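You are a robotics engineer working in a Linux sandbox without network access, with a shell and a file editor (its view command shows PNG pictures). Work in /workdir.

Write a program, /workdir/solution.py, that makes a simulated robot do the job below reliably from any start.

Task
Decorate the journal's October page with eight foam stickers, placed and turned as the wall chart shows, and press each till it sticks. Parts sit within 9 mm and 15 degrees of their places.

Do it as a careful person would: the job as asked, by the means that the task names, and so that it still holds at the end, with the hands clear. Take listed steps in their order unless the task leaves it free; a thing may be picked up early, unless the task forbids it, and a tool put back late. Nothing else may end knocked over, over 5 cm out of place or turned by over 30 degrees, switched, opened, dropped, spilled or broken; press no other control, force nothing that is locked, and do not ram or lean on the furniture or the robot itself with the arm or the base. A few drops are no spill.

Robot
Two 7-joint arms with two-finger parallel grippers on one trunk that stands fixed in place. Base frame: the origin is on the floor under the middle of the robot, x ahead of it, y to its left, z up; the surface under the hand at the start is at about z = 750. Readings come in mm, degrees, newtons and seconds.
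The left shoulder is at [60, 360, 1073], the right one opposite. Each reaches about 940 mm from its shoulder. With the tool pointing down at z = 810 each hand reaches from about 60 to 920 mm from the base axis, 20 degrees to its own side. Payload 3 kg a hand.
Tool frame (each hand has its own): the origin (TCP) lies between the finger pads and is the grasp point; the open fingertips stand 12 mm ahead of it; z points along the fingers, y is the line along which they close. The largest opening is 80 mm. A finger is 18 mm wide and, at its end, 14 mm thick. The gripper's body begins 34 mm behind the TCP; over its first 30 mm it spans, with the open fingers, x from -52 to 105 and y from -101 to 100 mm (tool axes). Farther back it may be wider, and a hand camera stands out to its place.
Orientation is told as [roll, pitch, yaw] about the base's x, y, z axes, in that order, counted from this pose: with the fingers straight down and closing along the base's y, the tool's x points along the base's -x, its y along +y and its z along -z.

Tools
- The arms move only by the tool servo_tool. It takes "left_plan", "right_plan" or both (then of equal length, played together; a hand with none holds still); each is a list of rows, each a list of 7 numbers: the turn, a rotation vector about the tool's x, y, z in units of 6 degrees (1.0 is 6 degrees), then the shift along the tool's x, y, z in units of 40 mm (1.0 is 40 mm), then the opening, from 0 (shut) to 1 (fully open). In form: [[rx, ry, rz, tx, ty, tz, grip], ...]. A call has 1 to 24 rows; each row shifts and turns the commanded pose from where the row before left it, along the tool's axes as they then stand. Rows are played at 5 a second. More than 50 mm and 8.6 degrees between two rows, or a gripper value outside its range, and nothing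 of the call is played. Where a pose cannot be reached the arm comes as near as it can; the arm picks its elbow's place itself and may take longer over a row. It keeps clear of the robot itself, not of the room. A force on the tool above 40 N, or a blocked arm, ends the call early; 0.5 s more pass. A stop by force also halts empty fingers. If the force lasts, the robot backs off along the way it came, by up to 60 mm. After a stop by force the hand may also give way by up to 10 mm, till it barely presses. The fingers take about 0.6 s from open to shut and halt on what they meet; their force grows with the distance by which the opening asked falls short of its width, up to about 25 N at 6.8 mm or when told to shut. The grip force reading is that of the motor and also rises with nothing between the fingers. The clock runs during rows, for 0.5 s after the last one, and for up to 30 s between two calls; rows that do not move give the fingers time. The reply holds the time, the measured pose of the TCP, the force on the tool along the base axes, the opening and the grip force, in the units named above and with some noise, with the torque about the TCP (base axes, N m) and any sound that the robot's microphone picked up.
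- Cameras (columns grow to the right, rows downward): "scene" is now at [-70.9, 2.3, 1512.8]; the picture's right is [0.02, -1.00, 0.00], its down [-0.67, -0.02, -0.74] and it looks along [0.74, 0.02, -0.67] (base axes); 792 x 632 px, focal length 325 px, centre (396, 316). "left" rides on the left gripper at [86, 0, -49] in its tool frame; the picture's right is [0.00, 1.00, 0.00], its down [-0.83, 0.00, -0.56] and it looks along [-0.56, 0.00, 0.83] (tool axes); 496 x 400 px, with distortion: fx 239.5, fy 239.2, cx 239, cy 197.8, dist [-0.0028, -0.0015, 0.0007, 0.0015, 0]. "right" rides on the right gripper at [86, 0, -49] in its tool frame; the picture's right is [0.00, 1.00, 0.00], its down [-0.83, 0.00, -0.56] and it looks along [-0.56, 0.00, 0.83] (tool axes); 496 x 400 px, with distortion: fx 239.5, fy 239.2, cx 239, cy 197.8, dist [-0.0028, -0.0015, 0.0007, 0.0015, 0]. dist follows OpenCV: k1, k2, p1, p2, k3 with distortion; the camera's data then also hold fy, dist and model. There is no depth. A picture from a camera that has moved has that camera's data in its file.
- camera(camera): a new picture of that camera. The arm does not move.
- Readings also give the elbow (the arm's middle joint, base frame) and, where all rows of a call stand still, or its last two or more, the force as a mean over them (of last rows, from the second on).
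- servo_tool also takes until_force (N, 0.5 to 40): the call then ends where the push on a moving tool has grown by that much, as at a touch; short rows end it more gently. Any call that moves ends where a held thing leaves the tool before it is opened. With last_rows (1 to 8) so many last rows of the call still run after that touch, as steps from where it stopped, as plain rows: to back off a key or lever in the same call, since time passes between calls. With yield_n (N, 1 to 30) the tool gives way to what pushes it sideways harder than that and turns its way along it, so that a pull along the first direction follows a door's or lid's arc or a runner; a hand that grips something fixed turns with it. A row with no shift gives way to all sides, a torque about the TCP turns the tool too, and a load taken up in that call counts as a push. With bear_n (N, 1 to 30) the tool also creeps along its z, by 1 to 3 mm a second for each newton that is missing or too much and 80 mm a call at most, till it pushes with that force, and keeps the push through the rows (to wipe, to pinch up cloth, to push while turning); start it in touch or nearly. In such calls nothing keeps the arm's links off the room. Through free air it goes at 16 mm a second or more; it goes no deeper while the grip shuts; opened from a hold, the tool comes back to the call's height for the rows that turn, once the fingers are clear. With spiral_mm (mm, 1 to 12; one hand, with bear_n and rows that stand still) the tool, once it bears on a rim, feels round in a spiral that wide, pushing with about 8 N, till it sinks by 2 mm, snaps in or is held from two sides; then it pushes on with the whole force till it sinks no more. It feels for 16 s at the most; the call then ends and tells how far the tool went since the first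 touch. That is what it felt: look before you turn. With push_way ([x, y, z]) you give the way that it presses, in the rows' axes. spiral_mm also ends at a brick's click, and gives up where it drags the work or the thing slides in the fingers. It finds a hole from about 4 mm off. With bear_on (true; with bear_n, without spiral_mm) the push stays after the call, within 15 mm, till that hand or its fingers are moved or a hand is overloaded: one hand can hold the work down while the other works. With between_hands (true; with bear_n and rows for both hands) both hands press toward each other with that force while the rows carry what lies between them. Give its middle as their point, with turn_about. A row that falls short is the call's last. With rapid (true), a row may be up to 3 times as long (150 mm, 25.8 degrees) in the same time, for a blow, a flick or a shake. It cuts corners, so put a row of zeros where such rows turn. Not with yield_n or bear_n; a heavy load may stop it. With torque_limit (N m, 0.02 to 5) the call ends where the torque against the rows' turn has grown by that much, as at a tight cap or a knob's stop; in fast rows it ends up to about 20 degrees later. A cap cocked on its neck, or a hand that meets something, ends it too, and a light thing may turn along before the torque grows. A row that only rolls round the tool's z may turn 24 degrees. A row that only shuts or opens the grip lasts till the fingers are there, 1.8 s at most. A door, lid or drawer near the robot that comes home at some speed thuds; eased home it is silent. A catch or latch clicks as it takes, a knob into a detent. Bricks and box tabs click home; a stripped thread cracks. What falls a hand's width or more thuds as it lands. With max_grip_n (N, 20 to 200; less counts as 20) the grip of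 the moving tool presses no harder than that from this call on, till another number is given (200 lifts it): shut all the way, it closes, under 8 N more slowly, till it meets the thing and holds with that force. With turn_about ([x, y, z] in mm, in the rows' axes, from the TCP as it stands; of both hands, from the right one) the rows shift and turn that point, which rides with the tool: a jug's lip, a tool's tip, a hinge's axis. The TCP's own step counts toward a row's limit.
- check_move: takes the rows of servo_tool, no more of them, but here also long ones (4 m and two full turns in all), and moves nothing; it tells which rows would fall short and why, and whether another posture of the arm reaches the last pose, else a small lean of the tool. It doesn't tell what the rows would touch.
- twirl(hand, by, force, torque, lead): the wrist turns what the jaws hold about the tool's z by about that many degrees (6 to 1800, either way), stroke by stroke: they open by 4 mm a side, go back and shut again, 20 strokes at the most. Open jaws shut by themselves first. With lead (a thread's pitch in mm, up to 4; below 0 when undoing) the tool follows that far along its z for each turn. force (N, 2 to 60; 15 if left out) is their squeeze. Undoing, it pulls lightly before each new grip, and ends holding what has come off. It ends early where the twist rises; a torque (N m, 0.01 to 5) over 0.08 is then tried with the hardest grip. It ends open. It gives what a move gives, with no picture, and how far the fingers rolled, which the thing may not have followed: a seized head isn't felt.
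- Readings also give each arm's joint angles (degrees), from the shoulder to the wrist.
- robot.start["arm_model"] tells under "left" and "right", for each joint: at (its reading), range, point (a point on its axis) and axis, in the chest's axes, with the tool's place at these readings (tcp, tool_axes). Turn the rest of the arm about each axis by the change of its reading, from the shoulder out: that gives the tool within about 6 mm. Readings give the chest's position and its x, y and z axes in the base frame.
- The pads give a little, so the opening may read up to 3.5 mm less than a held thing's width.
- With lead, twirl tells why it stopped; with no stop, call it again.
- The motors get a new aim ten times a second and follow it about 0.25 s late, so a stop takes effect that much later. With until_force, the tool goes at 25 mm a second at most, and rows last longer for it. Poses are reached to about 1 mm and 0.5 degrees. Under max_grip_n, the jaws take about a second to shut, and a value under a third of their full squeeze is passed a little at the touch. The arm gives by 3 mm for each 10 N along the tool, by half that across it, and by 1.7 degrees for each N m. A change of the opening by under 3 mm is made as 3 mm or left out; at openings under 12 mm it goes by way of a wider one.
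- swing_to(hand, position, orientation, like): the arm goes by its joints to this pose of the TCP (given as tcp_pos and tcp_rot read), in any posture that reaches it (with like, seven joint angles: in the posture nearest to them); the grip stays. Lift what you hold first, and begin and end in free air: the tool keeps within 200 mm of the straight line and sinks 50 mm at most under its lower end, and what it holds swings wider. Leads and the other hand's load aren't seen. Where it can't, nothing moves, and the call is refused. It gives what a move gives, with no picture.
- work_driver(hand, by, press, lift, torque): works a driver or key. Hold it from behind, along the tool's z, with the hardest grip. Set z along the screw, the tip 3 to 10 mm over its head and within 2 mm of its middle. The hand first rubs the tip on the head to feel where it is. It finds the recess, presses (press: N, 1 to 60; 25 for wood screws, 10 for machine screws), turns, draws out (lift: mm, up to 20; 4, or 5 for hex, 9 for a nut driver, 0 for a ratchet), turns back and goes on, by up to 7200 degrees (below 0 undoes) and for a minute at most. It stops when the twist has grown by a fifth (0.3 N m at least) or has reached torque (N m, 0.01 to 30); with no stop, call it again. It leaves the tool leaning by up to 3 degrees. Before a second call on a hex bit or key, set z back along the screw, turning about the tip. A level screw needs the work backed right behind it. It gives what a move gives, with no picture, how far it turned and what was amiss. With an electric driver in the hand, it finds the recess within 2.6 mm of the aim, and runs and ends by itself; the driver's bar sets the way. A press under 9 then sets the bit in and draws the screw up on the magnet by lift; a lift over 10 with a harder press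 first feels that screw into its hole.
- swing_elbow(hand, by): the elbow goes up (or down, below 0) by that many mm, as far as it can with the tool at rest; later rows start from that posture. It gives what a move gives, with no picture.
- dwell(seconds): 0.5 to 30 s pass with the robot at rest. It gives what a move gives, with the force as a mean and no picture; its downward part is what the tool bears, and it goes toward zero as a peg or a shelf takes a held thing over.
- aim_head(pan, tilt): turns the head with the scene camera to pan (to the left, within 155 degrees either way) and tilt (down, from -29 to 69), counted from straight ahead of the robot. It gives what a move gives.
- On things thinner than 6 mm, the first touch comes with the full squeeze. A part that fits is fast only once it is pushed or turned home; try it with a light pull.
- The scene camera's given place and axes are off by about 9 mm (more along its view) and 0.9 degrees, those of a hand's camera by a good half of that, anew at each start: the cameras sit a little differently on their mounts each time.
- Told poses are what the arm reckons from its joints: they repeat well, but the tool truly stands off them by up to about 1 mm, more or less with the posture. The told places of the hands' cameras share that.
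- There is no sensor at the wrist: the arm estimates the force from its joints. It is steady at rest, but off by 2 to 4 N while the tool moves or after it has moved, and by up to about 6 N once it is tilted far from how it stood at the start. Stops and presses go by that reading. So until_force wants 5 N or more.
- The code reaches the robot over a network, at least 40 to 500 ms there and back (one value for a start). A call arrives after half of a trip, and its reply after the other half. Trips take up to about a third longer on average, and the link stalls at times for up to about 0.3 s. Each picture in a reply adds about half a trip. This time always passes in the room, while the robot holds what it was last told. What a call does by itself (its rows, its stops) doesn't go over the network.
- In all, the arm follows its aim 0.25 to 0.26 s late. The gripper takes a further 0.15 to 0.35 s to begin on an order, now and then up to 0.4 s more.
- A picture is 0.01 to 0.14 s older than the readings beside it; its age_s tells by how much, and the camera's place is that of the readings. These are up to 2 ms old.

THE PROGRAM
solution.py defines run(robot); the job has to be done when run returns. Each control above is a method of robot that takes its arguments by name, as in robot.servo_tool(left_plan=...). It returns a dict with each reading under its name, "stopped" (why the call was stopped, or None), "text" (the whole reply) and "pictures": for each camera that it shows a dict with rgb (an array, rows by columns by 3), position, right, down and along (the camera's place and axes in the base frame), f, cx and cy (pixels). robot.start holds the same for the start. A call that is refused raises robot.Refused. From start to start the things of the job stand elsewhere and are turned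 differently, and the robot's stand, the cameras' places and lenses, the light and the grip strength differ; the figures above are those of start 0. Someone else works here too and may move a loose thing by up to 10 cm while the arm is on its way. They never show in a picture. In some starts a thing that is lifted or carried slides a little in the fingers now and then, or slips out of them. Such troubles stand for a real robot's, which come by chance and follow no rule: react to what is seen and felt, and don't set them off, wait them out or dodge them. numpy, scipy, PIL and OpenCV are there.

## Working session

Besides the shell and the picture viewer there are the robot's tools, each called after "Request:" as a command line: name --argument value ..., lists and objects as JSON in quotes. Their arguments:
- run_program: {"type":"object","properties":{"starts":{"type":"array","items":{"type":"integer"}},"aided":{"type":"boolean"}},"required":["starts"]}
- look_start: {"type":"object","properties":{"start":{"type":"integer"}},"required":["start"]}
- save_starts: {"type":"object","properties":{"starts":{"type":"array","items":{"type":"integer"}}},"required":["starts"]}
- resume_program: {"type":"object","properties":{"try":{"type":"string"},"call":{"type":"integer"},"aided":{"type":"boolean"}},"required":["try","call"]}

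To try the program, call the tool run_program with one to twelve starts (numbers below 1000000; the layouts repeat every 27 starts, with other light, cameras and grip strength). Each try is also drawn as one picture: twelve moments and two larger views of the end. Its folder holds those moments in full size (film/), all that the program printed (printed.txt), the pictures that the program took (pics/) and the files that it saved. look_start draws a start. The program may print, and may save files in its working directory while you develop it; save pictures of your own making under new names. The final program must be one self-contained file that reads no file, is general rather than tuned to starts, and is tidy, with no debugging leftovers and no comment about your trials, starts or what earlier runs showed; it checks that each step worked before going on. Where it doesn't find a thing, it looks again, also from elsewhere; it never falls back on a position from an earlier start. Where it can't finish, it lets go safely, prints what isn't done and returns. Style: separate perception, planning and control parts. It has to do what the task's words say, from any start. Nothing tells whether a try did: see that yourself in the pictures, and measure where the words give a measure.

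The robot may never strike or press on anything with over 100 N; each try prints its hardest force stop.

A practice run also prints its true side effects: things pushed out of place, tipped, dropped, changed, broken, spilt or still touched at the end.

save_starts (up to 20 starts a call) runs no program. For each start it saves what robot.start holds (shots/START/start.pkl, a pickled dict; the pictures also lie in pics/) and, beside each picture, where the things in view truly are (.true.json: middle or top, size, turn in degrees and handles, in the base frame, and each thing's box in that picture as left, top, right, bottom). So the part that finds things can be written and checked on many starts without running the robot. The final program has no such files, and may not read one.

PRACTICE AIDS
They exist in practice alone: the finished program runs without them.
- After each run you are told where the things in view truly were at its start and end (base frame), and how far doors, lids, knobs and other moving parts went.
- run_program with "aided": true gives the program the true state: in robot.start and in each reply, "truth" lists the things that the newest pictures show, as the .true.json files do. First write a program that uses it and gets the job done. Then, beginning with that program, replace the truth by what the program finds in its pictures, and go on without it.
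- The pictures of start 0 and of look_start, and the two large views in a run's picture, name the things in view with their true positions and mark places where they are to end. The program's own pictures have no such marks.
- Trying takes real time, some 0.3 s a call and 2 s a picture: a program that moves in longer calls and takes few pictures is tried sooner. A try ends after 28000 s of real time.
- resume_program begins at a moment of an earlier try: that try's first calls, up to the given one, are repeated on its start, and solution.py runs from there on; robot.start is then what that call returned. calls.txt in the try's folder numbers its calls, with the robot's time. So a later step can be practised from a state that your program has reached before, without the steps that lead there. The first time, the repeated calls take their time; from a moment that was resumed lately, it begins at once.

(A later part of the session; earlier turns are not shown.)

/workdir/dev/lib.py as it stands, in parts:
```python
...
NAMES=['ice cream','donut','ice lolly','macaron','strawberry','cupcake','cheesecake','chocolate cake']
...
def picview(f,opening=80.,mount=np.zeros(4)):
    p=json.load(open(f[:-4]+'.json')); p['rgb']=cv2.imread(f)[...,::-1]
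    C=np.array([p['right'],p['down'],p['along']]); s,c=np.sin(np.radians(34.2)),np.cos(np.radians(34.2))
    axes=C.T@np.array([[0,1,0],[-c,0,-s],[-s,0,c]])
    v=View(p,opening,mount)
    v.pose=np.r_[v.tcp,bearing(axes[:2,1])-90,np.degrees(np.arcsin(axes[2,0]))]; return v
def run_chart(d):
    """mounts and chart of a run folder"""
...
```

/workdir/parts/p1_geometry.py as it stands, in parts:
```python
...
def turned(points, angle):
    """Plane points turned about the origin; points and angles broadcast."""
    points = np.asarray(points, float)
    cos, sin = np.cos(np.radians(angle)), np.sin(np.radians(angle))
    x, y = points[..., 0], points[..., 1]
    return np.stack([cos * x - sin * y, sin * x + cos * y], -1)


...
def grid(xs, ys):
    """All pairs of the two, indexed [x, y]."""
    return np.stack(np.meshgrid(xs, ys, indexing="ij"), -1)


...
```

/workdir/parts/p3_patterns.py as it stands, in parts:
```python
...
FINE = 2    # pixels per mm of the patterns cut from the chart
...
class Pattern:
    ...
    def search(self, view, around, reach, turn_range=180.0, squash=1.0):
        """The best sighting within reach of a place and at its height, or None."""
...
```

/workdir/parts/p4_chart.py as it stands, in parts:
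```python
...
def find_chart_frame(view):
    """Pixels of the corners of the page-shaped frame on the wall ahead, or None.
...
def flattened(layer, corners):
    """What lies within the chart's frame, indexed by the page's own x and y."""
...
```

```bash
cd /workdir; for s in 0 44 5; do echo "#### $s"; sed -e 's/np.float64//g' runs/018_start$s/press.txt | cut -c1-190; done
```

```text
#### 0
fail cheesecake it slipped out of the fingers
fail cheesecake it wasn't where it had been seen
fail cheesecake it wasn't where it had been seen
fail cheesecake the left arm falls short of a pose
fail cheesecake it wasn't where it had been seen
fail donut it wasn't pressed hard enough
round 0 page moved [16.8 -0.3] -0.3 
fail ice lolly the fingers can't get at it
fail strawberry it wasn't where it had been seen
round 1 page moved [-19.2   0.5] 0.0 
fail strawberry it wasn't where it had been seen
round 2 page moved [16.8 -0.3] -0.4 
fail ice lolly the fingers can't get at it
fail strawberry it wasn't where it had been seen
fail chocolate cake the press was stopped
round 3 page moved [-19.8   0.7] 0.0 
ice cream        0.0 -> [-2.1  0.1] 0   |  0.0 -> [3.9 0.1] -0    | 14.3 -> [-0.1  0.1] 0   |  0.0 -> [0.  0.1] -0    | [3.12 0.56]
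donut           -1.0 -> [-0.   0.2] -0  | 11.8 -> [-0.1 -0. ] 1   | 13.7 -> [-0.   0.1] -0  | 27.2 -> [0. 0.] 1       | [1.67 0.35]
ice lolly        6.5 -> [0.1 0.2] 0     | -1.0 -> [0. 0.] 0       | 14.6 -> [0.  0.1] 0     | -1.0 -> [0.1 0. ] 0     | [0.48 2.78]
macaron         11.2 -> [0.1 0.1] -0    | 14.5 -> [4.4 0. ] 0     | 14.0 -> [0.1 0. ] 0     | 23.4 -> [0.1 0. ] -0    | [5.05 0.27]
strawberry       7.8 -> [-0.  -0.1] -0  | -1.0 -> [ 0.1 -0. ] -0  | -1.0 -> [-0.  -0.1] -0  | -1.0 -> [-0.1 -0. ] -0  | [3.65 123.01]
cupcake          5.2 -> [ 0.  -0.2] 0   |  5.6 -> [ 0.1 -0.1] -0  | 13.2 -> [ 0.  -0.2] 0   |  0.0 -> [ 0. -0.] 0     | [1.13 0.58]
chocolate cake  13.1 -> [0.2 0. ] -0    |  2.9 -> [ 0.2 -0.1] 1   | 13.9 -> [0.2 0. ] 0     | -1.0 -> [ 0.1 -0.1] 0   | [1.64 1.67]
#### 44
fail macaron the right arm was stopped: stopped in row 13 (right hand): the held thing left the tool; the commanded pose is now the measured one
fail macaron it wasn't found
fail macaron it wasn't found
fail macaron it wasn't found
fail macaron it wasn't found
fail cupcake the fingers didn't get hold of it
fail cupcake the fingers didn't get hold of it
fail cupcake the fingers didn't get hold of it
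round 0 page moved [17.6  0.4] 0.6 
round 1 page moved [-19.    0.9] -0.4 
round 2 page moved [18.3  0.4] 0.9 
fail donut the press was stopped
round 3 page moved [-19.7   0.7] -0.7 
ice cream        7.6 -> [ 0.  -0.1] -0  |  7.8 -> [ 0.  -0.1] -0  | 14.7 -> [ 0.1 -0.1] 0   |  0.0 -> [ 0.1 -0. ] -0  | [1.82 0.30]
donut           11.5 -> [-0.  -0.1] -0  | 14.5 -> [-0.  -0.1] 0   | 13.5 -> [ 0.  -0.1] -0  | -1.0 -> [ 0.  -0.1] 0   | [4.05 3.86]
strawberry       0.0 -> [-1.9  0. ] -0  |  3.6 -> [0. 0.] -0      | 14.9 -> [0. 0.] -1      | 25.0 -> [-0.   0.1] 1   | [1.92 1.59]
cheesecake       5.3 -> [0.  0.1] -0    |  0.0 -> [-0.   0.1] 0   | 13.8 -> [-0.  0.] 0     | 20.5 -> [-0.1  0.1] -0  | [1.79 1.96]
chocolate cake   3.8 -> [-0.   0.2] 0   |  5.3 -> [-0.1 -0.1] -1  | 12.8 -> [-0.2  0.2] 0   |  0.0 -> [-0.1 -0.1] -0  | [2.63 0.39]
#### 5
fail cupcake the fingers didn't get hold of it
fail cheesecake it wasn't pressed hard enough
round 0 page moved [17.8  0.5] -0.1 
fail strawberry it wasn't where it had been seen
round 1 page moved [-18.3   0.4] -0.1 
fail strawberry it wasn't found
round 2 page moved [18.3  0.8] -0.1 
fail ice cream the press was stopped
fail strawberry it wasn't found
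fail cupcake the press was stopped
fail chocolate cake it wasn't where it had been seen
round 3 page moved [-17.9  -1.2] -0.1 
ice cream        4.3 -> [ 0.1 -0.1] -0  |  5.1 -> [-0.  -0.1] -0  | 14.5 -> [-0.1  0. ] 0   | -1.0 -> [-0. -0.] 0     | [3.52 0.38]
donut            7.0 -> [ 0.  -0.2] -0  | 10.3 -> [-0.1 -0.2] -0  | 13.2 -> [-0.1  0.1] 0   |  0.0 -> [-0.  -0.1] -0  | [0.84 0.62]
macaron         14.1 -> [-0.1 -0.1] -0  |  3.4 -> [-0.1  0. ] -0  | 13.8 -> [0.  0.1] 0     | 20.9 -> [-0.   0.1] -0  | [0.72 0.36]
strawberry      10.6 -> [0.1 0.1] 0     | -1.0 -> [ 0.1 -0. ] -0  | -1.0 -> [0. 0.] 0       | -1.0 -> [-0.1  0. ] 0   | [1.54 0.33]
cupcake          0.0 -> [-2.8  0.1] -0  |  8.7 -> [0.2 0. ] -0    | 13.8 -> [-2.5 -0.2] -0  | -1.0 -> [-0. -0.] 0     | [5.83 1.45]
cheesecake      -1.0 -> [-0.   0.1] -0  |  6.6 -> [0.1 0.1] -0    | 13.5 -> [0.1 0. ] 0     |  0.0 -> [ 0.1 -0.2] -1  | [2.13 1.85]
chocolate cake   0.0 -> [-0.2  0.2] -0  |  0.0 -> [ 0.2 -0.1] 1   | 14.3 -> [0.1 0.1] 0     | -1.0 -> [ 0.1 -0.3] 1   | [1.09 0.49]
```

```bash
cd /workdir && cat > dev/brief.py <<'E'
import sys,re
# short log: plans, grips, failures
keep=('plan ','grip ','!!','STOP','grip_as_held','locate','last_look','confirm','hunt','press_down','note_rack')
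pat=sys.argv[2] if len(sys.argv)>2 else None
t0,t1=(float(sys.argv[3]),float(sys.argv[4])) if len(sys.argv)>4 else (0,1e9)
for l in open(sys.argv[1]):
    t=float(l.split()[0])
    if not t0<=t<=t1: continue
    l=re.sub(r' +',' ',l.rstrip()); l=re.sub(r' elbow \[.*?\]','',l); l=l.replace('err(hand axes)','err')
    if (pat and re.search(pat,l)) or (not pat and any(k in l for k in keep)): print(l[:200])
E
python3 dev/brief.py runs/018_start44/log.txt 'plan |grip |!!|STOP|grip_as|locate|feel' 0 520 | head -90
```

```text
 84.8 c49 locate ice cream -> (828.1 -182.7 782.0 -10.6) off [384.07 10.83] TRUE (827.0 -181.1 782.0 -11.0) tilt 0 err [-1.9 -0.2] 0
 84.8 c49 plan [[-0.73 right <x-3.1 y-3.0 yaw96 t-8 d5.0 o47.1 w47.0 c-0.8>] (539.9 93.0 761.0 0.2)]
 95.5 c54 feel_down [ 823.6 -183.8 786.1 85.6 -8. ] 0.00 -> False right pose [ 824.2 -183.7 786. 85.6 -8. ] F [0.6 2. 1.9] open 56.1 asked 56.1 sq 0.1
 99.5 c56 grip 47.04 -> True right pose [ 824.2 -183.7 786.2 85.6 -8. ] F [0.7 1.8 1.5] open 39.1 asked 36.8 sq 5.1
 113.3 c63 grip_as_held right ice cream <x-3.1 y-3.0 yaw96 t-8 d5.0 o47.1 w47.0 c-0.8> -> <x-2.2 y-3.2 yaw96 t-8 d5.0 o47.1 w47.0 c-0.8> TRUE (539.6 94.5 780.0 0.0) tilt 0 err [-5.4 2.6] 96
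 116.9 c65 feel_down [538.9 89. 770.1 95.9 -8. ] 4.50 -> True right pose [539.5 89.1 769.9 95.8 -7.8] F [-0.4 2. 3.1] open 39.1 asked 36.8 sq 5.1
 126.1 c71 locate ice cream -> (542.9 92.4 761.0 -0.0) off [157.74 0.11] TRUE (542.6 94.5 761.0 0.0) tilt 0 err [-2. 0.4] -0
 126.1 c71 plan [[0.95 left <x-3.2 y-1.8 yaw276 t0 d0.0 o47.1 w47.0 c0.2>] (680.8 169.0 761.0 0.1)]
 143.6 c79 feel_down [537.9 92.7 769. -83.5 0. ] 4.50 -> True left pose [537.8 92.1 769.6 -83.4 0.4] F [-0.8 -1.9 1.3] open 56.1 asked 56.1 sq 0.0
 148.1 c81 grip 47.03 -> True left pose [537.8 92.1 769.7 -83.4 0.4] F [-1. -2. 1.3] open 38.8 asked 36.8 sq 5.6
 154.7 c86 grip_as_held left ice cream <x-3.2 y-1.8 yaw276 t0 d0.0 o47.1 w47.0 c0.2> -> <x-2.1 y-2.4 yaw-86 t0 d0.0 o47.1 w47.0 c0.2> TRUE (679.5 173.6 775.0 2.0) tilt 0 err [ 2. -3.9] -86
 158.6 c88 feel_down [676.9 170.1 769. -85.4 0. ] 4.50 -> True left pose [676.9 169.6 769.7 -85.4 0.1] F [-2.2 -1.6 1. ] open 39.1 asked 36.8 sq 5.4
 166.6 c93 locate ice cream -> (680.1 173.1 761.0 -0.1) off [1.33 0.40] TRUE (680.6 171.5 761.0 0.0) tilt 0 err [-1.7 -0.4] -0
 171.4 c95 locate donut -> (695.8 -124.2 782.0 -0.3) off [248.81 0.60] TRUE (695.2 -124.9 782.0 -1.0) tilt 0 err [-0.9 -0.3] 1
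 171.4 c95 plan [[0.59 right <x0.9 y-0.1 yaw84 t0 d5.0 o32.3 w32.1 c-0.1>] (540.2 110.3 761.0 0.3)]
 191.0 c103 feel_down [ 697.2 -125.7 785. 83.9 0. ] 0.00 -> False right pose [ 697.1 -126. 785.3 84.1 0. ] F [ 0.8 -0.1 1.3] open 41.1 asked 41.3 sq 0.0
 193.4 c104 grip 32.15 -> True right pose [ 697.1 -126. 785.5 84.1 -0. ] F [ 0.6 -0.2 1.6] open 26.9 asked 25.1 sq 4.5
 206.1 c110 grip_as_held right donut <x0.9 y-0.1 yaw84 t0 d5.0 o32.3 w32.1 c-0.1> -> <x0.0 y2.7 yaw97 t0 d5.0 o32.3 w32.1 c-0.1> TRUE (541.3 109.3 780.0 -16.0) tilt 0 err [-0.7 -0.5] 100
 209.9 c112 feel_down [540.8 110.6 769. 97.1 0. ] 4.50 -> True right pose [541.2 110.1 768.8 96.9 -0.4] F [0.6 0.6 0.7] open 26.2 asked 25.1 sq 3.0
 217.8 c117 locate donut -> (542.1 108.3 761.0 -5.1) off [144.96 5.15] TRUE (540.2 110.2 761.0 -4.0) tilt 0 err [-2.5 -1. ] -1
 217.8 c117 plan [[1.20 left <x-0.4 y-0.2 yaw300 t-8 d0.0 o28.9 w28.9 c0.5>] (686.5 120.6 761.0 0.0)]
 235.4 c125 feel_down [539.9 110.3 770.1 -63. -8. ] 4.50 -> True left pose [539.7 110.5 770.9 -63.2 -8.2] F [ 0.2 -1.7 2. ] open 38.4 asked 37.9 sq 0.1
 237.6 c126 grip 28.86 -> True left pose [539.7 110.5 770.9 -63.2 -8.2] F [ 0.1 -1.5 1.9] open 23.5 asked 21.9 sq 4.9
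 244.3 c131 grip_as_held left donut <x-0.4 y-0.2 yaw300 t-8 d0.0 o28.9 w28.9 c0.5> -> <x0.5 y1.4 yaw-65 t-8 d0.0 o28.9 w28.9 c0.5> TRUE (685.2 123.1 775.0 1.0) tilt 0 err [-0.9 -0.4] -61
 247.9 c133 feel_down [685.3 125.5 770.1 -64.6 -8. ] 4.50 -> True left pose [686.1 124.8 771.1 -64.7 -7.9] F [-0.2 -0.4 0.8] open 23.5 asked 21.9 sq 5.0
 256.8 c138 locate donut -> (685.8 126.2 761.0 -3.9) off [2.30 4.14] TRUE (686.2 125.2 761.0 -4.0) tilt 0 err [-1.1 0.1] 0
 264.4 c141 locate ice lolly -> (755.8 -127.3 782.0 19.6) off [223.40 19.33] TRUE (756.3 -127.8 782.0 19.0) tilt 0 err [ 0.4 -0.6] 1
 264.4 c141 plan [[0.02 right <x-1.0 y-4.5 yaw66 t0 d5.0 o32.7 w32.7 c-0.7>] (547.8 102.4 761.0 0.3)]
 283.7 c148 feel_down [ 756.8 -133.5 785. 85.2 0. ] 0.00 -> False right pose [ 757. -133.1 785.4 85.2 0. ] F [1.9 0.1 1.8] open 42.2 asked 41.7 sq 0.1
 285.7 c149 grip 32.65 -> True right pose [ 757. -133.1 785.4 85.2 0. ] F [ 2. -0.2 1.8] open 27.5 asked 25.7 sq 4.8
 301.0 c156 grip_as_held right ice lolly <x-1.0 y-4.5 yaw66 t0 d5.0 o32.7 w32.7 c-0.7> -> <x-0.7 y-4.2 yaw64 t0 d5.0 o32.7 w32.7 c-0.7> TRUE (548.8 101.4 780.0 3.0) tilt 1 err [-5.9 -1.5] 63
 304.5 c158 feel_down [547.7 96.1 769. 63.6 0. ] 4.50 -> True right pose [548.2 95.7 768.7 63.8 0. ] F [-0.6 0.7 1.8] open 27.5 asked 25.7 sq 4.3
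 313.4 c163 locate ice lolly -> (547.9 98.9 761.0 1.7) off [129.65 1.83] TRUE (548.8 101.4 761.0 2.0) tilt 0 err [-2.7 -0.3] -0
 313.4 c163 plan [[7.66 left <x-2.6 y2.8 yaw288 t-25 d0.0 o30.2 w28.3 c4.1>] (675.8 77.6 761.0 -0.1)]
 330.0 c170 feel_down [545.4 104.1 771.7 -70.3 -25. ] 4.50 -> True left pose [545.2 103.8 772.4 -70.3 -25. ] F [-1.7 -0.9 0.2] open 39.1 asked 39.2 sq 0.0
 332.2 c171 grip 28.34 -> True left pose [545.2 103.8 772.5 -70.3 -25. ] F [-1.6 -1.1 -0.5] open 23.5 asked 21.3 sq 4.5
 339.1 c175 grip_as_held left ice lolly <x-2.6 y2.8 yaw288 t-25 d0.0 o30.2 w28.3 c4.1> -> <x-2.6 y2.8 yaw288 t-25 d0.0 o30.2 w28.3 c4.1> TRUE (600.5 144.7 841.0 -10.0) tilt 1 err [81.3 50.2] -61
 342.5 c177 feel_down [673.9 83.7 771.7 -71.5 -25. ] 4.50 -> True left pose [674.3 84.5 772.4 -71.5 -25. ] F [ 0.8 -1.1 1.7] open 23.5 asked 21.3 sq 4.8
 352.0 c182 locate ice lolly -> (677.2 79.8 761.0 -8.5) off [1.82 8.73] TRUE (677.5 79.7 761.0 -9.0) tilt 0 err [-0.2 -0.3] 1
 352.0 c182 plan [[7.98 left <x-2.6 y2.8 yaw288 t-25 d0.0 o30.2 w28.3 c4.1>] (676.1 81.2 761.0 0.3)]
 362.4 c188 feel_down [674.6 82.6 771.7 -80.7 -25. ] 4.50 -> True left pose [675. 82.6 772.4 -80.8 -25.2] F [0.5 0. 1.1] open 39.8 asked 39.2 sq 0.0
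 364.4 c189 grip 28.34 -> True left pose [675. 82.7 772.4 -80.8 -25.2] F [ 0.7 -0.3 0.2] open 23.1 asked 21.3 sq 4.6
 371.5 c193 grip_as_held left ice lolly <x-2.6 y2.8 yaw288 t-25 d0.0 o30.2 w28.3 c4.1> -> <x-2.6 y2.8 yaw288 t-25 d0.0 o30.2 w28.3 c4.1> TRUE (599.5 148.7 839.0 -9.0) tilt 0 err [85.6 49.9] -62
 374.9 c195 feel_down [673.8 83.8 771.7 -71.5 -25. ] 4.50 -> True left pose [673.7 83.4 772.3 -71.4 -25. ] F [ 1. -0.9 0.3] open 23.1 asked 21.3 sq 4.6
 384.4 c200 locate ice lolly -> (676.8 78.5 761.0 -8.3) off [2.98 8.61] TRUE (677.5 77.7 761.0 -9.0) tilt 0 err [-1. -0.5] 1
 384.4 c200 plan [[9.38 left <x-2.6 y2.8 yaw288 t-25 d0.0 o30.2 w28.3 c4.1>] (675.9 81.3 761.0 0.3)]
 395.1 c206 feel_down [674.2 81.1 771.7 -80.3 -25. ] 4.50 -> True left pose [674.2 81.4 772.3 -80.4 -25.1] F [-0.8 -0.6 0.8] open 39.4 asked 39.2 sq 0.3
 397.3 c207 grip 28.34 -> True left pose [674.2 81.5 772.3 -80.3 -25.1] F [-0.4 -0.5 0.3] open 23.5 asked 21.3 sq 4.6
 405.6 c212 grip_as_held left ice lolly <x-2.6 y2.8 yaw288 t-25 d0.0 o30.2 w28.3 c4.1> -> <x-2.6 y2.8 yaw288 t-25 d0.0 o30.2 w28.3 c4.1> TRUE (599.4 146.8 841.0 -13.0) tilt 2 err [82.7 50.7] -59
 409.1 c214 feel_down [673.8 83.6 771.7 -71.6 -25. ] 4.50 -> True left pose [673.3 83.8 772.3 -71.5 -25.4] F [0.9 1.6 1.2] open 23.5 asked 21.3 sq 5.1
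 419.4 c220 locate ice lolly -> (676.4 77.2 761.0 -12.5) off [3.83 12.79] TRUE (676.4 76.8 761.0 -13.0) tilt 0 err [-0.4 0.1] 0
 419.4 c220 plan [[12.49 left <x-2.6 y2.8 yaw288 t-25 d0.0 o30.2 w28.3 c4.1>] (676.1 81.0 761.0 0.3)]
 430.1 c226 feel_down [674. 80.4 771.7 -84.6 -25. ] 4.50 -> True left pose [673.9 81. 772.3 -84.7 -24.9] F [1.4 0.8 2.6] open 39.4 asked 39.2 sq 0.1
 432.3 c227 grip 28.34 -> True left pose [673.9 80.6 772.3 -84.7 -24.9] F [ 1.1 -0. 2.2] open 23.1 asked 21.3 sq 5.6
 439.3 c231 grip_as_held left ice lolly <x-2.6 y2.8 yaw288 t-25 d0.0 o30.2 w28.3 c4.1> -> <x-2.6 y2.8 yaw288 t-25 d0.0 o30.2 w28.3 c4.1> TRUE (600.5 145.8 841.0 -12.0) tilt 1 err [81.9 49.1] -60
 442.6 c233 feel_down [673.4 83.5 771.7 -71.7 -25. ] 4.50 -> True left pose [673.4 84. 772.2 -71.7 -25.3] F [-0.4 -0.5 0.8] open 23.1 asked 21.3 sq 5.3
 457.7 c240 locate macaron -> (823.5 -126.1 782.0 -0.4) off [297.54 0.69] TRUE (823.6 -127.1 782.0 -1.0) tilt 0 err [ 0.3 -1. ] 1
 457.7 c240 plan [[2.74 right <x1.4 y0.1 yaw0 t-20 d0.0 o23.5 w23.5 c2.0>] (609.7 80.9 761.0 0.3)]
 481.4 c249 feel_down [ 824.1 -127.1 792.4 -0.6 -20. ] 4.50 -> True right pose [ 824.3 -126.9 792. -0.8 -20.4] F [2.3 0.8 2.6] open 32.6 asked 32.5 sq 0.1
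 483.6 c250 grip 23.50 -> True right pose [ 824.2 -126.9 792. -0.8 -20.4] F [2.5 0.8 2.4] open 19.4 asked 16.5 sq 7.9
 488.3 c252 STOP stopped in row 13 (right hand): the held thing left the tool; the comm right pose [723.7 -17. 947.8 -0.4 -20.3] F [1.3 1.7 1.2] open 16.0 asked 16.5 sq 0.0
 488.3 c252 !! lay Failure the right arm was stopped: stopped in row 13 (right hand): the held thing left the tool; the commanded pose is now the measured one
 488.3 c252 !! transfer Failure the right arm was stopped: stopped in row 13 (right hand): the held thing left the tool; the commanded pose is now the measured one
```

```bash
cd /workdir && python3 dev/brief.py runs/018_start44/log.txt 'plan |grip |!! pick|STOP|locate cup|last_look.*cup|feel' 880 1130 | head -30; echo; python3 dev/brief.py runs/018_start5/log.txt 'plan |grip |!! pick|STOP|locate cup|last_look.*cup' 0 800 | grep -A4 'locate cupcake' | head -16;  echo; python3 dev/brief.py runs/018_start0/log.txt 'plan |grip |!! (pick|lay)|STOP|locate chee|last_look.*chee|confirm' 0 900 | grep -A3 'cheesecake' | head -34
```

```text
1122.0 c471 plan [[-0.59 right <x-0.2 y4.5 yaw90 t0 d5.0 o30.4 w30.4 c-0.6>] (573.3 180.7 761.0 0.3)]

 527.4 c256 locate cupcake -> (686.0 -226.4 782.0 -19.9) off [432.96 19.91] TRUE (687.5 -226.6 782.0 -20.0) tilt 0 err [0.8 1.3] 0
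 527.4 c256 plan [[-1.13 right <x0.8 y-1.3 yaw108 t0 d5.0 o30.5 w30.4 c-1.2>] (540.2 109.0 761.0 0.0)]
 534.4 c260 last_look right cupcake [7.00 12.00] -> (685.8 -226.7 782.0 -19.8) TRUE (687.5 -226.6 782.0 -20.0) tilt 0 err [-0.2 1.7] 0
 541.8 c263 grip 30.42 -> True right pose [ 685.9 -227.3 785.3 88.2 -0.2] F [ 2. 0.4 -0.7] open 25.0 asked 23.4 sq 6.9
 567.0 c276 locate cupcake -> (541.6 105.5 761.0 0.5) off [72.52 0.45] TRUE (543.1 106.1 761.0 0.0) tilt 0 err [-0.2 1.6] 1
 567.0 c276 plan [[0.89 right <x-0.3 y-6.4 yaw66 t0 d0.0 o34.5 w34.3 c0.9>] (526.3 176.4 761.0 0.1)]
 573.6 c279 last_look right cupcake [7.00 12.00] -> (541.4 105.1 761.0 0.3) TRUE (543.1 106.1 761.0 0.0) tilt 0 err [-1.6 1.1] 0
 587.3 c286 grip 34.26 -> False right pose [541.2 98.7 768.3 66.3 -0.1] F [ 0.9 0.4 -0.3] open 17.9 asked 17.7 sq 0.1
 587.3 c286 !! pick Failure the fingers didn't get hold of it
 606.3 c297 locate cupcake -> (550.4 135.1 760.5 88.3) off [48.12 88.33] TRUE (551.8 135.1 761.0 88.0) tilt 0 err [-0.3 1.5] 0
 606.3 c297 plan [[0.21 right <x0.3 y0.1 yaw108 t8 d0.0 o30.4 w30.4 c0.2>] (539.7 109.5 761.0 0.0)]
 614.3 c300 last_look right cupcake [7.00 12.00] -> (551.1 135.5 760.5 88.7) TRUE (551.8 135.1 761.0 88.0) tilt 0 err [ 0.6 -0.6] 1
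 622.0 c304 grip 30.42 -> True right pose [551.6 135.2 769.3 196.3 8. ] F [0.7 0.1 0.2] open 25.3 asked 23.4 sq 5.1
 643.7 c316 locate cupcake -> (540.7 109.2 761.0 -1.3) off [68.98 1.26] TRUE (542.1 110.1 761.0 -1.0) tilt 0 err [-0.5 1.6] -0
 643.7 c316 plan [[1.02 right <x0.9 y-3.7 yaw66 t8 d0.0 o34.5 w34.3 c1.0>] (526.4 176.7 761.0 -0.0)]
 649.5 c319 last_look right cupcake [7.00 12.00] -> (540.2 109.5 761.0 -1.7) TRUE (542.1 110.1 761.0 -1.0) tilt 0 err [-1.4 1.5] -1

 480.2 c248 locate cheesecake -> (779.8 -84.6 782.0 -8.5) off [407.51 8.70] TRUE (779.5 -85.5 782.0 -8.0) tilt 0 err [-0.7 -0.8] -0
 480.2 c248 plan [[3.65 right <x2.6 y-0.5 yaw180 t14 d0.0 o27.5 w27.5 c2.9>] (524.0 232.6 761.0 0.2)]
 498.3 c255 last_look right cheesecake [7.00 12.00] -> (779.4 -86.0 782.0 -8.6) TRUE (779.5 -85.5 782.0 -8.0) tilt 0 err [0. 0.5] -1
 505.4 c259 grip 27.50 -> True right pose [782.4 -86.5 791.9 171.4 13.9] F [ 0.1 -0. 0.8] open 22.4 asked 20.5 sq 7.5
 505.9 c260 STOP stopped in row 1 (right hand): the held thing left the tool; the comma right pose [782.4 -86.5 791.9 171.3 13.9] F [ 0.2 -0.1 0.4] open 19.4 asked 20.5 sq 0.1
 513.3 c262 !! lay Failure it slipped out of the fingers
 542.0 c279 confirm cheesecake (799.0 -98.6 754.0 57.8) -> (795.5 -89.7 773.4 28.0)
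 542.0 c279 locate cheesecake -> (795.5 -89.7 773.4 28.0) off [419.24 27.91] TRUE (795.2 -89.3 775.0 28.0) tilt 37 err [-0.4 0.4] -0
 542.0 c279 plan [[5.19 right <x0.5 y0.7 yaw144 t8 d0.0 o23.2 w23.3 c3.2>] (524.8 230.4 761.0 0.1)]
 546.6 c282 !! pick Failure it wasn't where it had been seen
 561.7 c293 confirm cheesecake (792.7 -89.7 761.0 34.4) -> (795.3 -89.6 772.7 28.2)
 561.7 c293 locate cheesecake -> (795.3 -89.6 772.7 28.2) off [418.97 28.14] TRUE (795.2 -89.3 775.0 28.0) tilt 37 err [-0.1 0.3] 0
 561.7 c293 plan [[4.95 right <x0.5 y0.7 yaw324 t-8 d0.0 o23.2 w23.3 c3.4>] (524.8 230.4 761.0 0.1)]
 571.9 c297 !! pick Failure it wasn't where it had been seen
 741.5 c362 STOP stopped in row 2 (left hand): the force on the tool passed its limit a left pose [ 449. -370.2 936.2 -194.7 24. ] F [-2. -0.3 -2.1] open 80.0 asked 80.0 sq 0.1
 753.9 c371 confirm cheesecake (796.0 -89.8 754.0 32.0) -> (795.5 -89.3 772.6 25.6)
 753.9 c371 locate cheesecake -> (795.5 -89.3 772.6 25.6) off [418.91 25.49] TRUE (795.2 -89.3 775.0 28.0) tilt 37 err [-0.3 -0.1] -2
 753.9 c371 plan [[5.02 right <x2.9 y-0.9 yaw330 t0 d0.0 o24.2 w24.2 c3.3>] (524.8 230.4 761.0 0.1)]
 772.4 c378 !! pick Failure it wasn't where it had been seen
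 780.3 c383 plan [[0.50 right <x1.8 y0.6 yaw342 t0 d0.0 o30.5 w30.5 c0.5>] (529.8 181.6 761.0 0.1)]
```

```bash
cd /workdir && ls runs/01[1-4]_start*/ | grep -v pkl | tr '\n' ' ' | head -c 900; echo; head -c 1500 dev/e8.py; cat > dev/t_shape.py <<'E'
exec(open('/workdir/dev/lib.py').read())
M,chart=run_chart('runs/018_start44'); st,lett=chart
f=[f for f in sorted(glob.glob('runs/018_start44/pics/*_left.png')) if picview(f).tcp[0]>800][0]
v=picview(f); rgb=flattened(v.rgb,find_chart_frame(v))
tiles=[]
for k in st:
    m=k.pattern.middle; S=5; sp=np.arange(-28,28,1/S)
    g=-grid(sp,sp); src=np.float32(m+FINE*g)[...,::-1].copy()
    im=cv2.remap(rgb,src,None,cv2.INTER_CUBIC); im=np.uint8(np.clip(im/np.percentile(rgb,90)*230,0,255))[...,::-1].copy()
    for p in k.outline: cv2.circle(im,(int((28-p[1])*S),int((28-p[0])*S)),0,(0,0,0))
    tiles.append(im)
cv2.imwrite('view/a.png',np.vstack([np.hstack(tiles[:4]),np.hstack(tiles[4:])]))
for k,n in zip(st,NAMES): print('%-10s'%n[:10],' '.join('%4.1f'%np.ptp(turned(k.outline,-y)[:,1]) for y in range(0,180,12)))
E
python3 dev/t_shape.py
```

```text
runs/011_start0/: calls.txt film film.png pics printed.txt solution.py  runs/011_start19/: calls.txt film film.png pics printed.txt solution.py  runs/011_start2/: calls.txt film film.png pics printed.txt solution.py  runs/011_start21/: calls.txt film film.png pics printed.txt solution.py  runs/011_start3/: calls.txt film film.png pics printed.txt solution.py  runs/012_start0/: calls.txt film film.png log.txt pics printed.txt solution.py  runs/013_start5/: calls.txt film film.png grips.txt log.txt pics printed.txt solution.py  runs/014_start44/: calls.txt film film.png grips.txt log.txt pics printed.txt solution.py  runs/014_start5/: calls.txt film film.png grips.txt log.txt pics printed.txt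 solution.py 

def run(robot):
    job = Job(robot); job.prepare(); desk = job.desk
    rng = np.random.default_rng(1); out = open('grips.txt', 'w')
    def true(k):
        t = _S['truth']['foam %s sticker' % _name(k)]; return _tplace(k, t), t['tilt']
    for j, trials in ((0, 22), (3, 14), (2, 16)):
        k = job.stickers[j]; G = job.grips[k]; goal = k.goal
        k.goal = Place(-45, -5, THICKNESS, 0.0)
        try:
            job.locate(k); job.transfer(k); job.locate(k)
        except Failure:
            job.let_go(); continue
        base = np.array([c - tilt_cost(t) for c, t in zip(G.cost, G.tilt)])
        arm = job.travel('left', np.array([*desk.places[k].xy - [0, -20], 850, -30, 0.]))
        for n in range(trials):
            job.travel('left', np.array([*desk.places[k].xy, 850, arm.pose[3], 0.])).look(); arm.rest(0.4)
            p, _ = true(k); p = p._replace(z=761.0); desk.places[k] = p
            if not desk.on_page(p, -5): break
            tilt = [0, 20, -20, 25, -25, 14][n % 6]
            if n == 1 and j == 0: ok = (G.tilt == 20) & (np.abs(wrapped(2 * (G.yaw - 222))) < 1)
            else: ok = (G.tilt == tilt) & (base < 2.0)
            ok &= contact_costs('left', G, p, desk.obstacles, desk.clutter(k)) < 3
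            if not ok.any(): continue
            i = rng.choice(np.nonzero(ok)[0]); g = G[i]; pose = contact_poses('left', g, p)
            try:
                job.travel('left', raised(pose, 25)); arm.set_opening(g.opening); dz = arm.set_down(pose)
         ice cream  42.0 43.2 46.2 47.3 47.3 47.3 49.0 48.8 47.1 49.0 48.9 47.5 44.6 43.1 41.3
donut      32.0 32.6 32.9 34.0 34.1 33.5 32.9 32.3 31.0 29.4 28.9 29.5 29.9 30.2 30.7
ice lolly  31.0 32.2 32.6 32.1 32.0 32.2 32.9 32.5 31.5 29.6 27.7 28.9 30.0 30.2 29.8
macaron    23.5 28.5 33.9 38.2 41.1 42.8 43.0 43.6 44.3 44.4 42.9 40.0 36.3 32.5 27.5
strawberry 26.5 26.7 26.0 25.8 27.2 29.5 30.8 30.9 30.0 29.1 27.9 27.0 25.8 25.5 25.7
cupcake    26.5 25.3 26.9 28.8 31.6 33.5 34.1 33.3 31.8 30.3 31.5 32.3 32.4 31.6 29.6
cheesecake 27.5 30.0 32.2 33.5 33.9 33.5 31.8 29.2 26.0 23.3 21.8 21.1 23.1 25.1 26.7
chocolate  30.0 30.2 29.3 27.2 24.5 24.9 24.8 24.6 26.4 28.7 30.5 31.5 32.1 31.6 30.8
```

View /workdir/view/a.png

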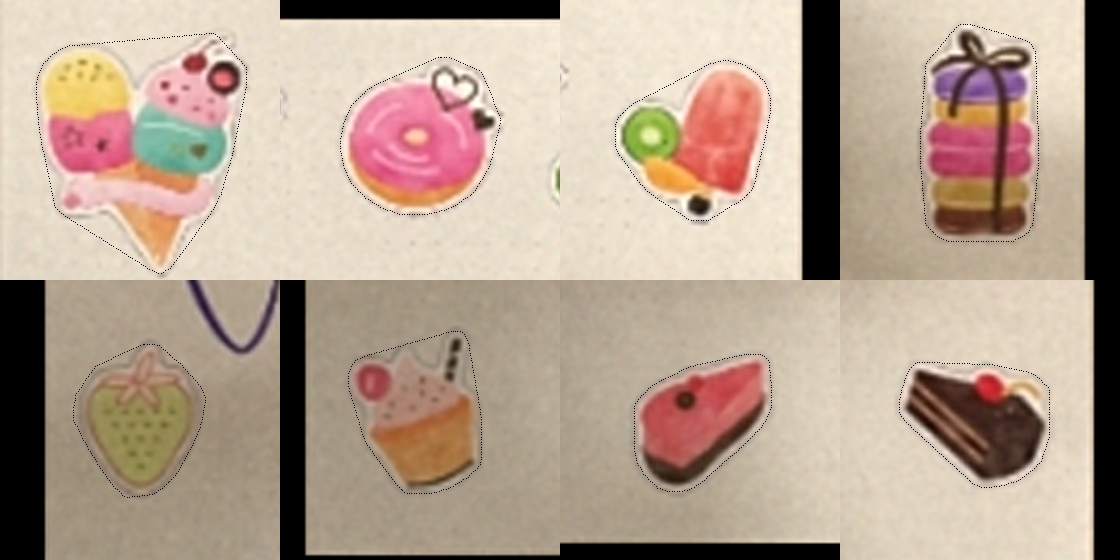

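```bash
cd /workdir && tail -c 900 dev/e8.py; head -8 runs/013_start5/grips.txt | cut -c1-220; wc -l runs/01[34]*/grips.txt; head -5 runs/014_start5/grips.txt | cut -c1-220; tail -c 1400 dev/e9.py
```

```text
 r0.xy, wrapped(r.turn - r0.turn), qt)
                home = pose.copy()
                if arm.holding: home[:2] += desk.page.carrying(k.goal).xy - p.xy
                    
                if arm.holding: arm.set_down(home)
                arm.set_opening(g.opening); arm.follow([raised(arm.pose, 25)], 10)
                q, qt = true(k); desk.places[k] = q._replace(z=761.0)
                line += ' | laid %s %.0f' % (q.xy - desk.page.carrying(k.goal).xy, wrapped(q.turn - p.turn))
            except Failure as f:
                line = '%s %s FAIL %s' % (_name(k), _fmt(g), f); job.let_go()
            print(line, file=out, flush=True)
        k.goal = goal
        try:
            job.locate(k); job.transfer(k); job.locate(k)
            if j == 2 and not within(job.offset(k), (6, 10)): job.transfer(k); job.locate(k)
        except Failure:
            job.let_go()
    job.withdraw()
macaron <x0.2 y-0.1 yaw240 t0 o47.3 w42.4 s0 c1.1> base 1.1 dz 0.3 | open 34.9 sq 0.1  moved [68. -2.] turn 168 tilt 0 | lifted z 0 sq 0.0  moved [67.8 -2.3] turn 168 tilt 0 | laid [-33.6 -58. ] 168
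macaron <x1.8 y-2.4 yaw108 t20 o49.0 w44.1 s0 c2.3> base 1.5 dz 0.2 | open 38.4 sq 5.4  moved [-0.1 -1. ] turn 0 tilt 0 | lifted z 12 sq 5.3  moved [ 0.3 -0.7] turn 0 tilt 0 | laid [0.4 0. ] 1
macaron <x-0.3 y-1.3 yaw252 t-20 o47.5 w42.5 s0 c2.2> base 0.6 dz -0.3 | open 37.1 sq 5.5  moved [ 1.3 -0.4] turn -3 tilt 0 | lifted z 12 sq 5.7  moved [ 0.2 -1. ] turn -3 tilt 0 | laid [0.4 1. ] -3
macaron <x1.3 y2.5 yaw270 t25 o48.5 w43.5 s0 c1.9> base 0.7 dz 0.0 | open 37.8 sq 6.0  moved [0. 0.] turn 0 tilt 0 | lifted z 12 sq 5.9  moved [-0.1 -0.4] turn 0 tilt 1 | laid [-0.6 -0. ] 0
macaron <x1.0 y0.1 yaw0 t-25 o28.5 w23.5 s0 c3.0> base 0.6 dz 0.1 | open 18.9 sq 8.4  moved [-1.  -0.2] turn 0 tilt 2 | lifted z 13 sq 8.1  moved [-1.  -0.1] turn 0 tilt 2 | laid [ 0.4 -0. ] 0
macaron <x-0.3 y-1.1 yaw66 t14 o47.6 w42.6 s0 c1.4> base 1.0 dz 0.2 | open 37.4 sq 5.4  moved [0.8 0.6] turn 1 tilt 0 | lifted z 0 sq 0.0 STOP moved [14.4 -0.2] turn 35 tilt 0 | laid [ -8.7 -10.3] 35
macaron <x-0.0 y0.1 yaw180 t0 o28.5 w23.5 s0 c-0.2> base -0.2 dz 0.1 | open 18.6 sq 9.4  moved [0. 0.] turn 0 tilt 0 | lifted z 12 sq 9.1  moved [ 0.1 -0.1] turn 0 tilt 0 | laid [-1.7 -0.3] 0
macaron <x-2.9 y0.2 yaw354 t20 o29.5 w24.2 s0 c1.8> base 0.9 dz 0.0 | open 19.5 sq 7.2  moved [-0.3 -1. ] turn 0 tilt 1 | lifted z 12 sq 6.9  moved [-0.1 -0.4] turn 0 tilt 1 | laid [0.3 0.7] 0
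   14 runs/013_start5/grips.txt
   56 runs/014_start44/grips.txt
   28 runs/014_start5/grips.txt
   98 total
OK   ice cream y48 t-25 w46.6 base 2.0 dz -0.1 | open 41.3 sq 4.4 moved [0.8 1.6] turn -9 tilt 1 | z 12 sq 5.1  moved [0.9 1.6] turn -9 tilt 1 | laid [-0.5  2. ] -9
OK   ice cream y324 t8 w44.8 base 1.4 dz 0.2 | open 33.0 sq 6.0 moved [7.7 0.2] turn -24 tilt 0 | z 12 sq 5.7  moved [7.4 0.1] turn -24 tilt 0 | laid [ 5.1 -5.3] -24
OK   ice cream y270 t-20 w45.3 base 0.8 dz 0.3 | open 39.4 sq 5.0 moved [2.4 0.5] turn -5 tilt 0 | z 12 sq 4.3  moved [2.8 0.2] turn -5 tilt 0 | laid [-1.9 -2.6] -5
OK   ice cream y216 t-25 w47.7 base 1.2 dz 0.2 | open 41.6 sq 4.5 moved [ 0. -1.] turn 0 tilt 0 | z 11 sq 5.1  moved [-0.3 -1.3] turn 0 tilt 1 | laid [1.2 0.4] -1
OK   ice cream y300 t-20 w49.2 base 1.7 dz 0.1 | open 39.4 sq 4.7 moved [-4.2 -1.6] turn -10 tilt 2 | z 13 sq 4.5 STOP moved [-4.6 -2.7] turn -14 tilt 2 | laid [-1.8  6.5] -14
opening, arm.squeeze, r.xy - r0.xy, wrapped(r.turn - r0.turn), qt)
                first = arm.holding
                stop = arm.shift(-DOWN * 12, 4.0)
                stop = stop or arm.shift(np.array([-50., 20, 0]), 15) or arm.shift(np.array([50., -20, 0]), 15)
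                q, qt = true(k); r = q.relative_to(hand_place(arm.pose))
                line += ' | z %.0f sq %.1f %s moved %s turn %.0f tilt %s' % (q.z - p.z, arm.squeeze, 'STOP' if stop else '', r.xy - r0.xy, wrapped(r.turn - r0.turn), qt)
                rec.append((j, tuple(g), base[i], tuple(hand), first, arm.holding))
                line = ('OK   ' if arm.holding else 'LOST ' if first else 'MISS ') + line
                home = pose.copy()
                if arm.holding:
                    home[:2] += desk.page.carrying(k.goal).xy - p.xy; arm.set_down(home)
                arm.set_opening(g.span + 2 * RELEASE_PLAY); arm.follow([raised(arm.pose, 15)], 10)
                q, qt = true(k); desk.places[k] = q._replace(z=761.0)
                line += ' | laid %s %.0f' % (q.xy - desk.page.carrying(k.goal).xy, wrapped(q.turn - p.turn))
            except Failure as f:
                line = '%s %s FAIL %s' % (_name(k), _fmt(g), f); job.let_go()
            print(line, file=out, flush=True); pickle.dump(rec, open('grips.pkl', 'wb'))
        k.goal = goal
        job.decorate_with(k)
    job.withdraw(); job.report()
```

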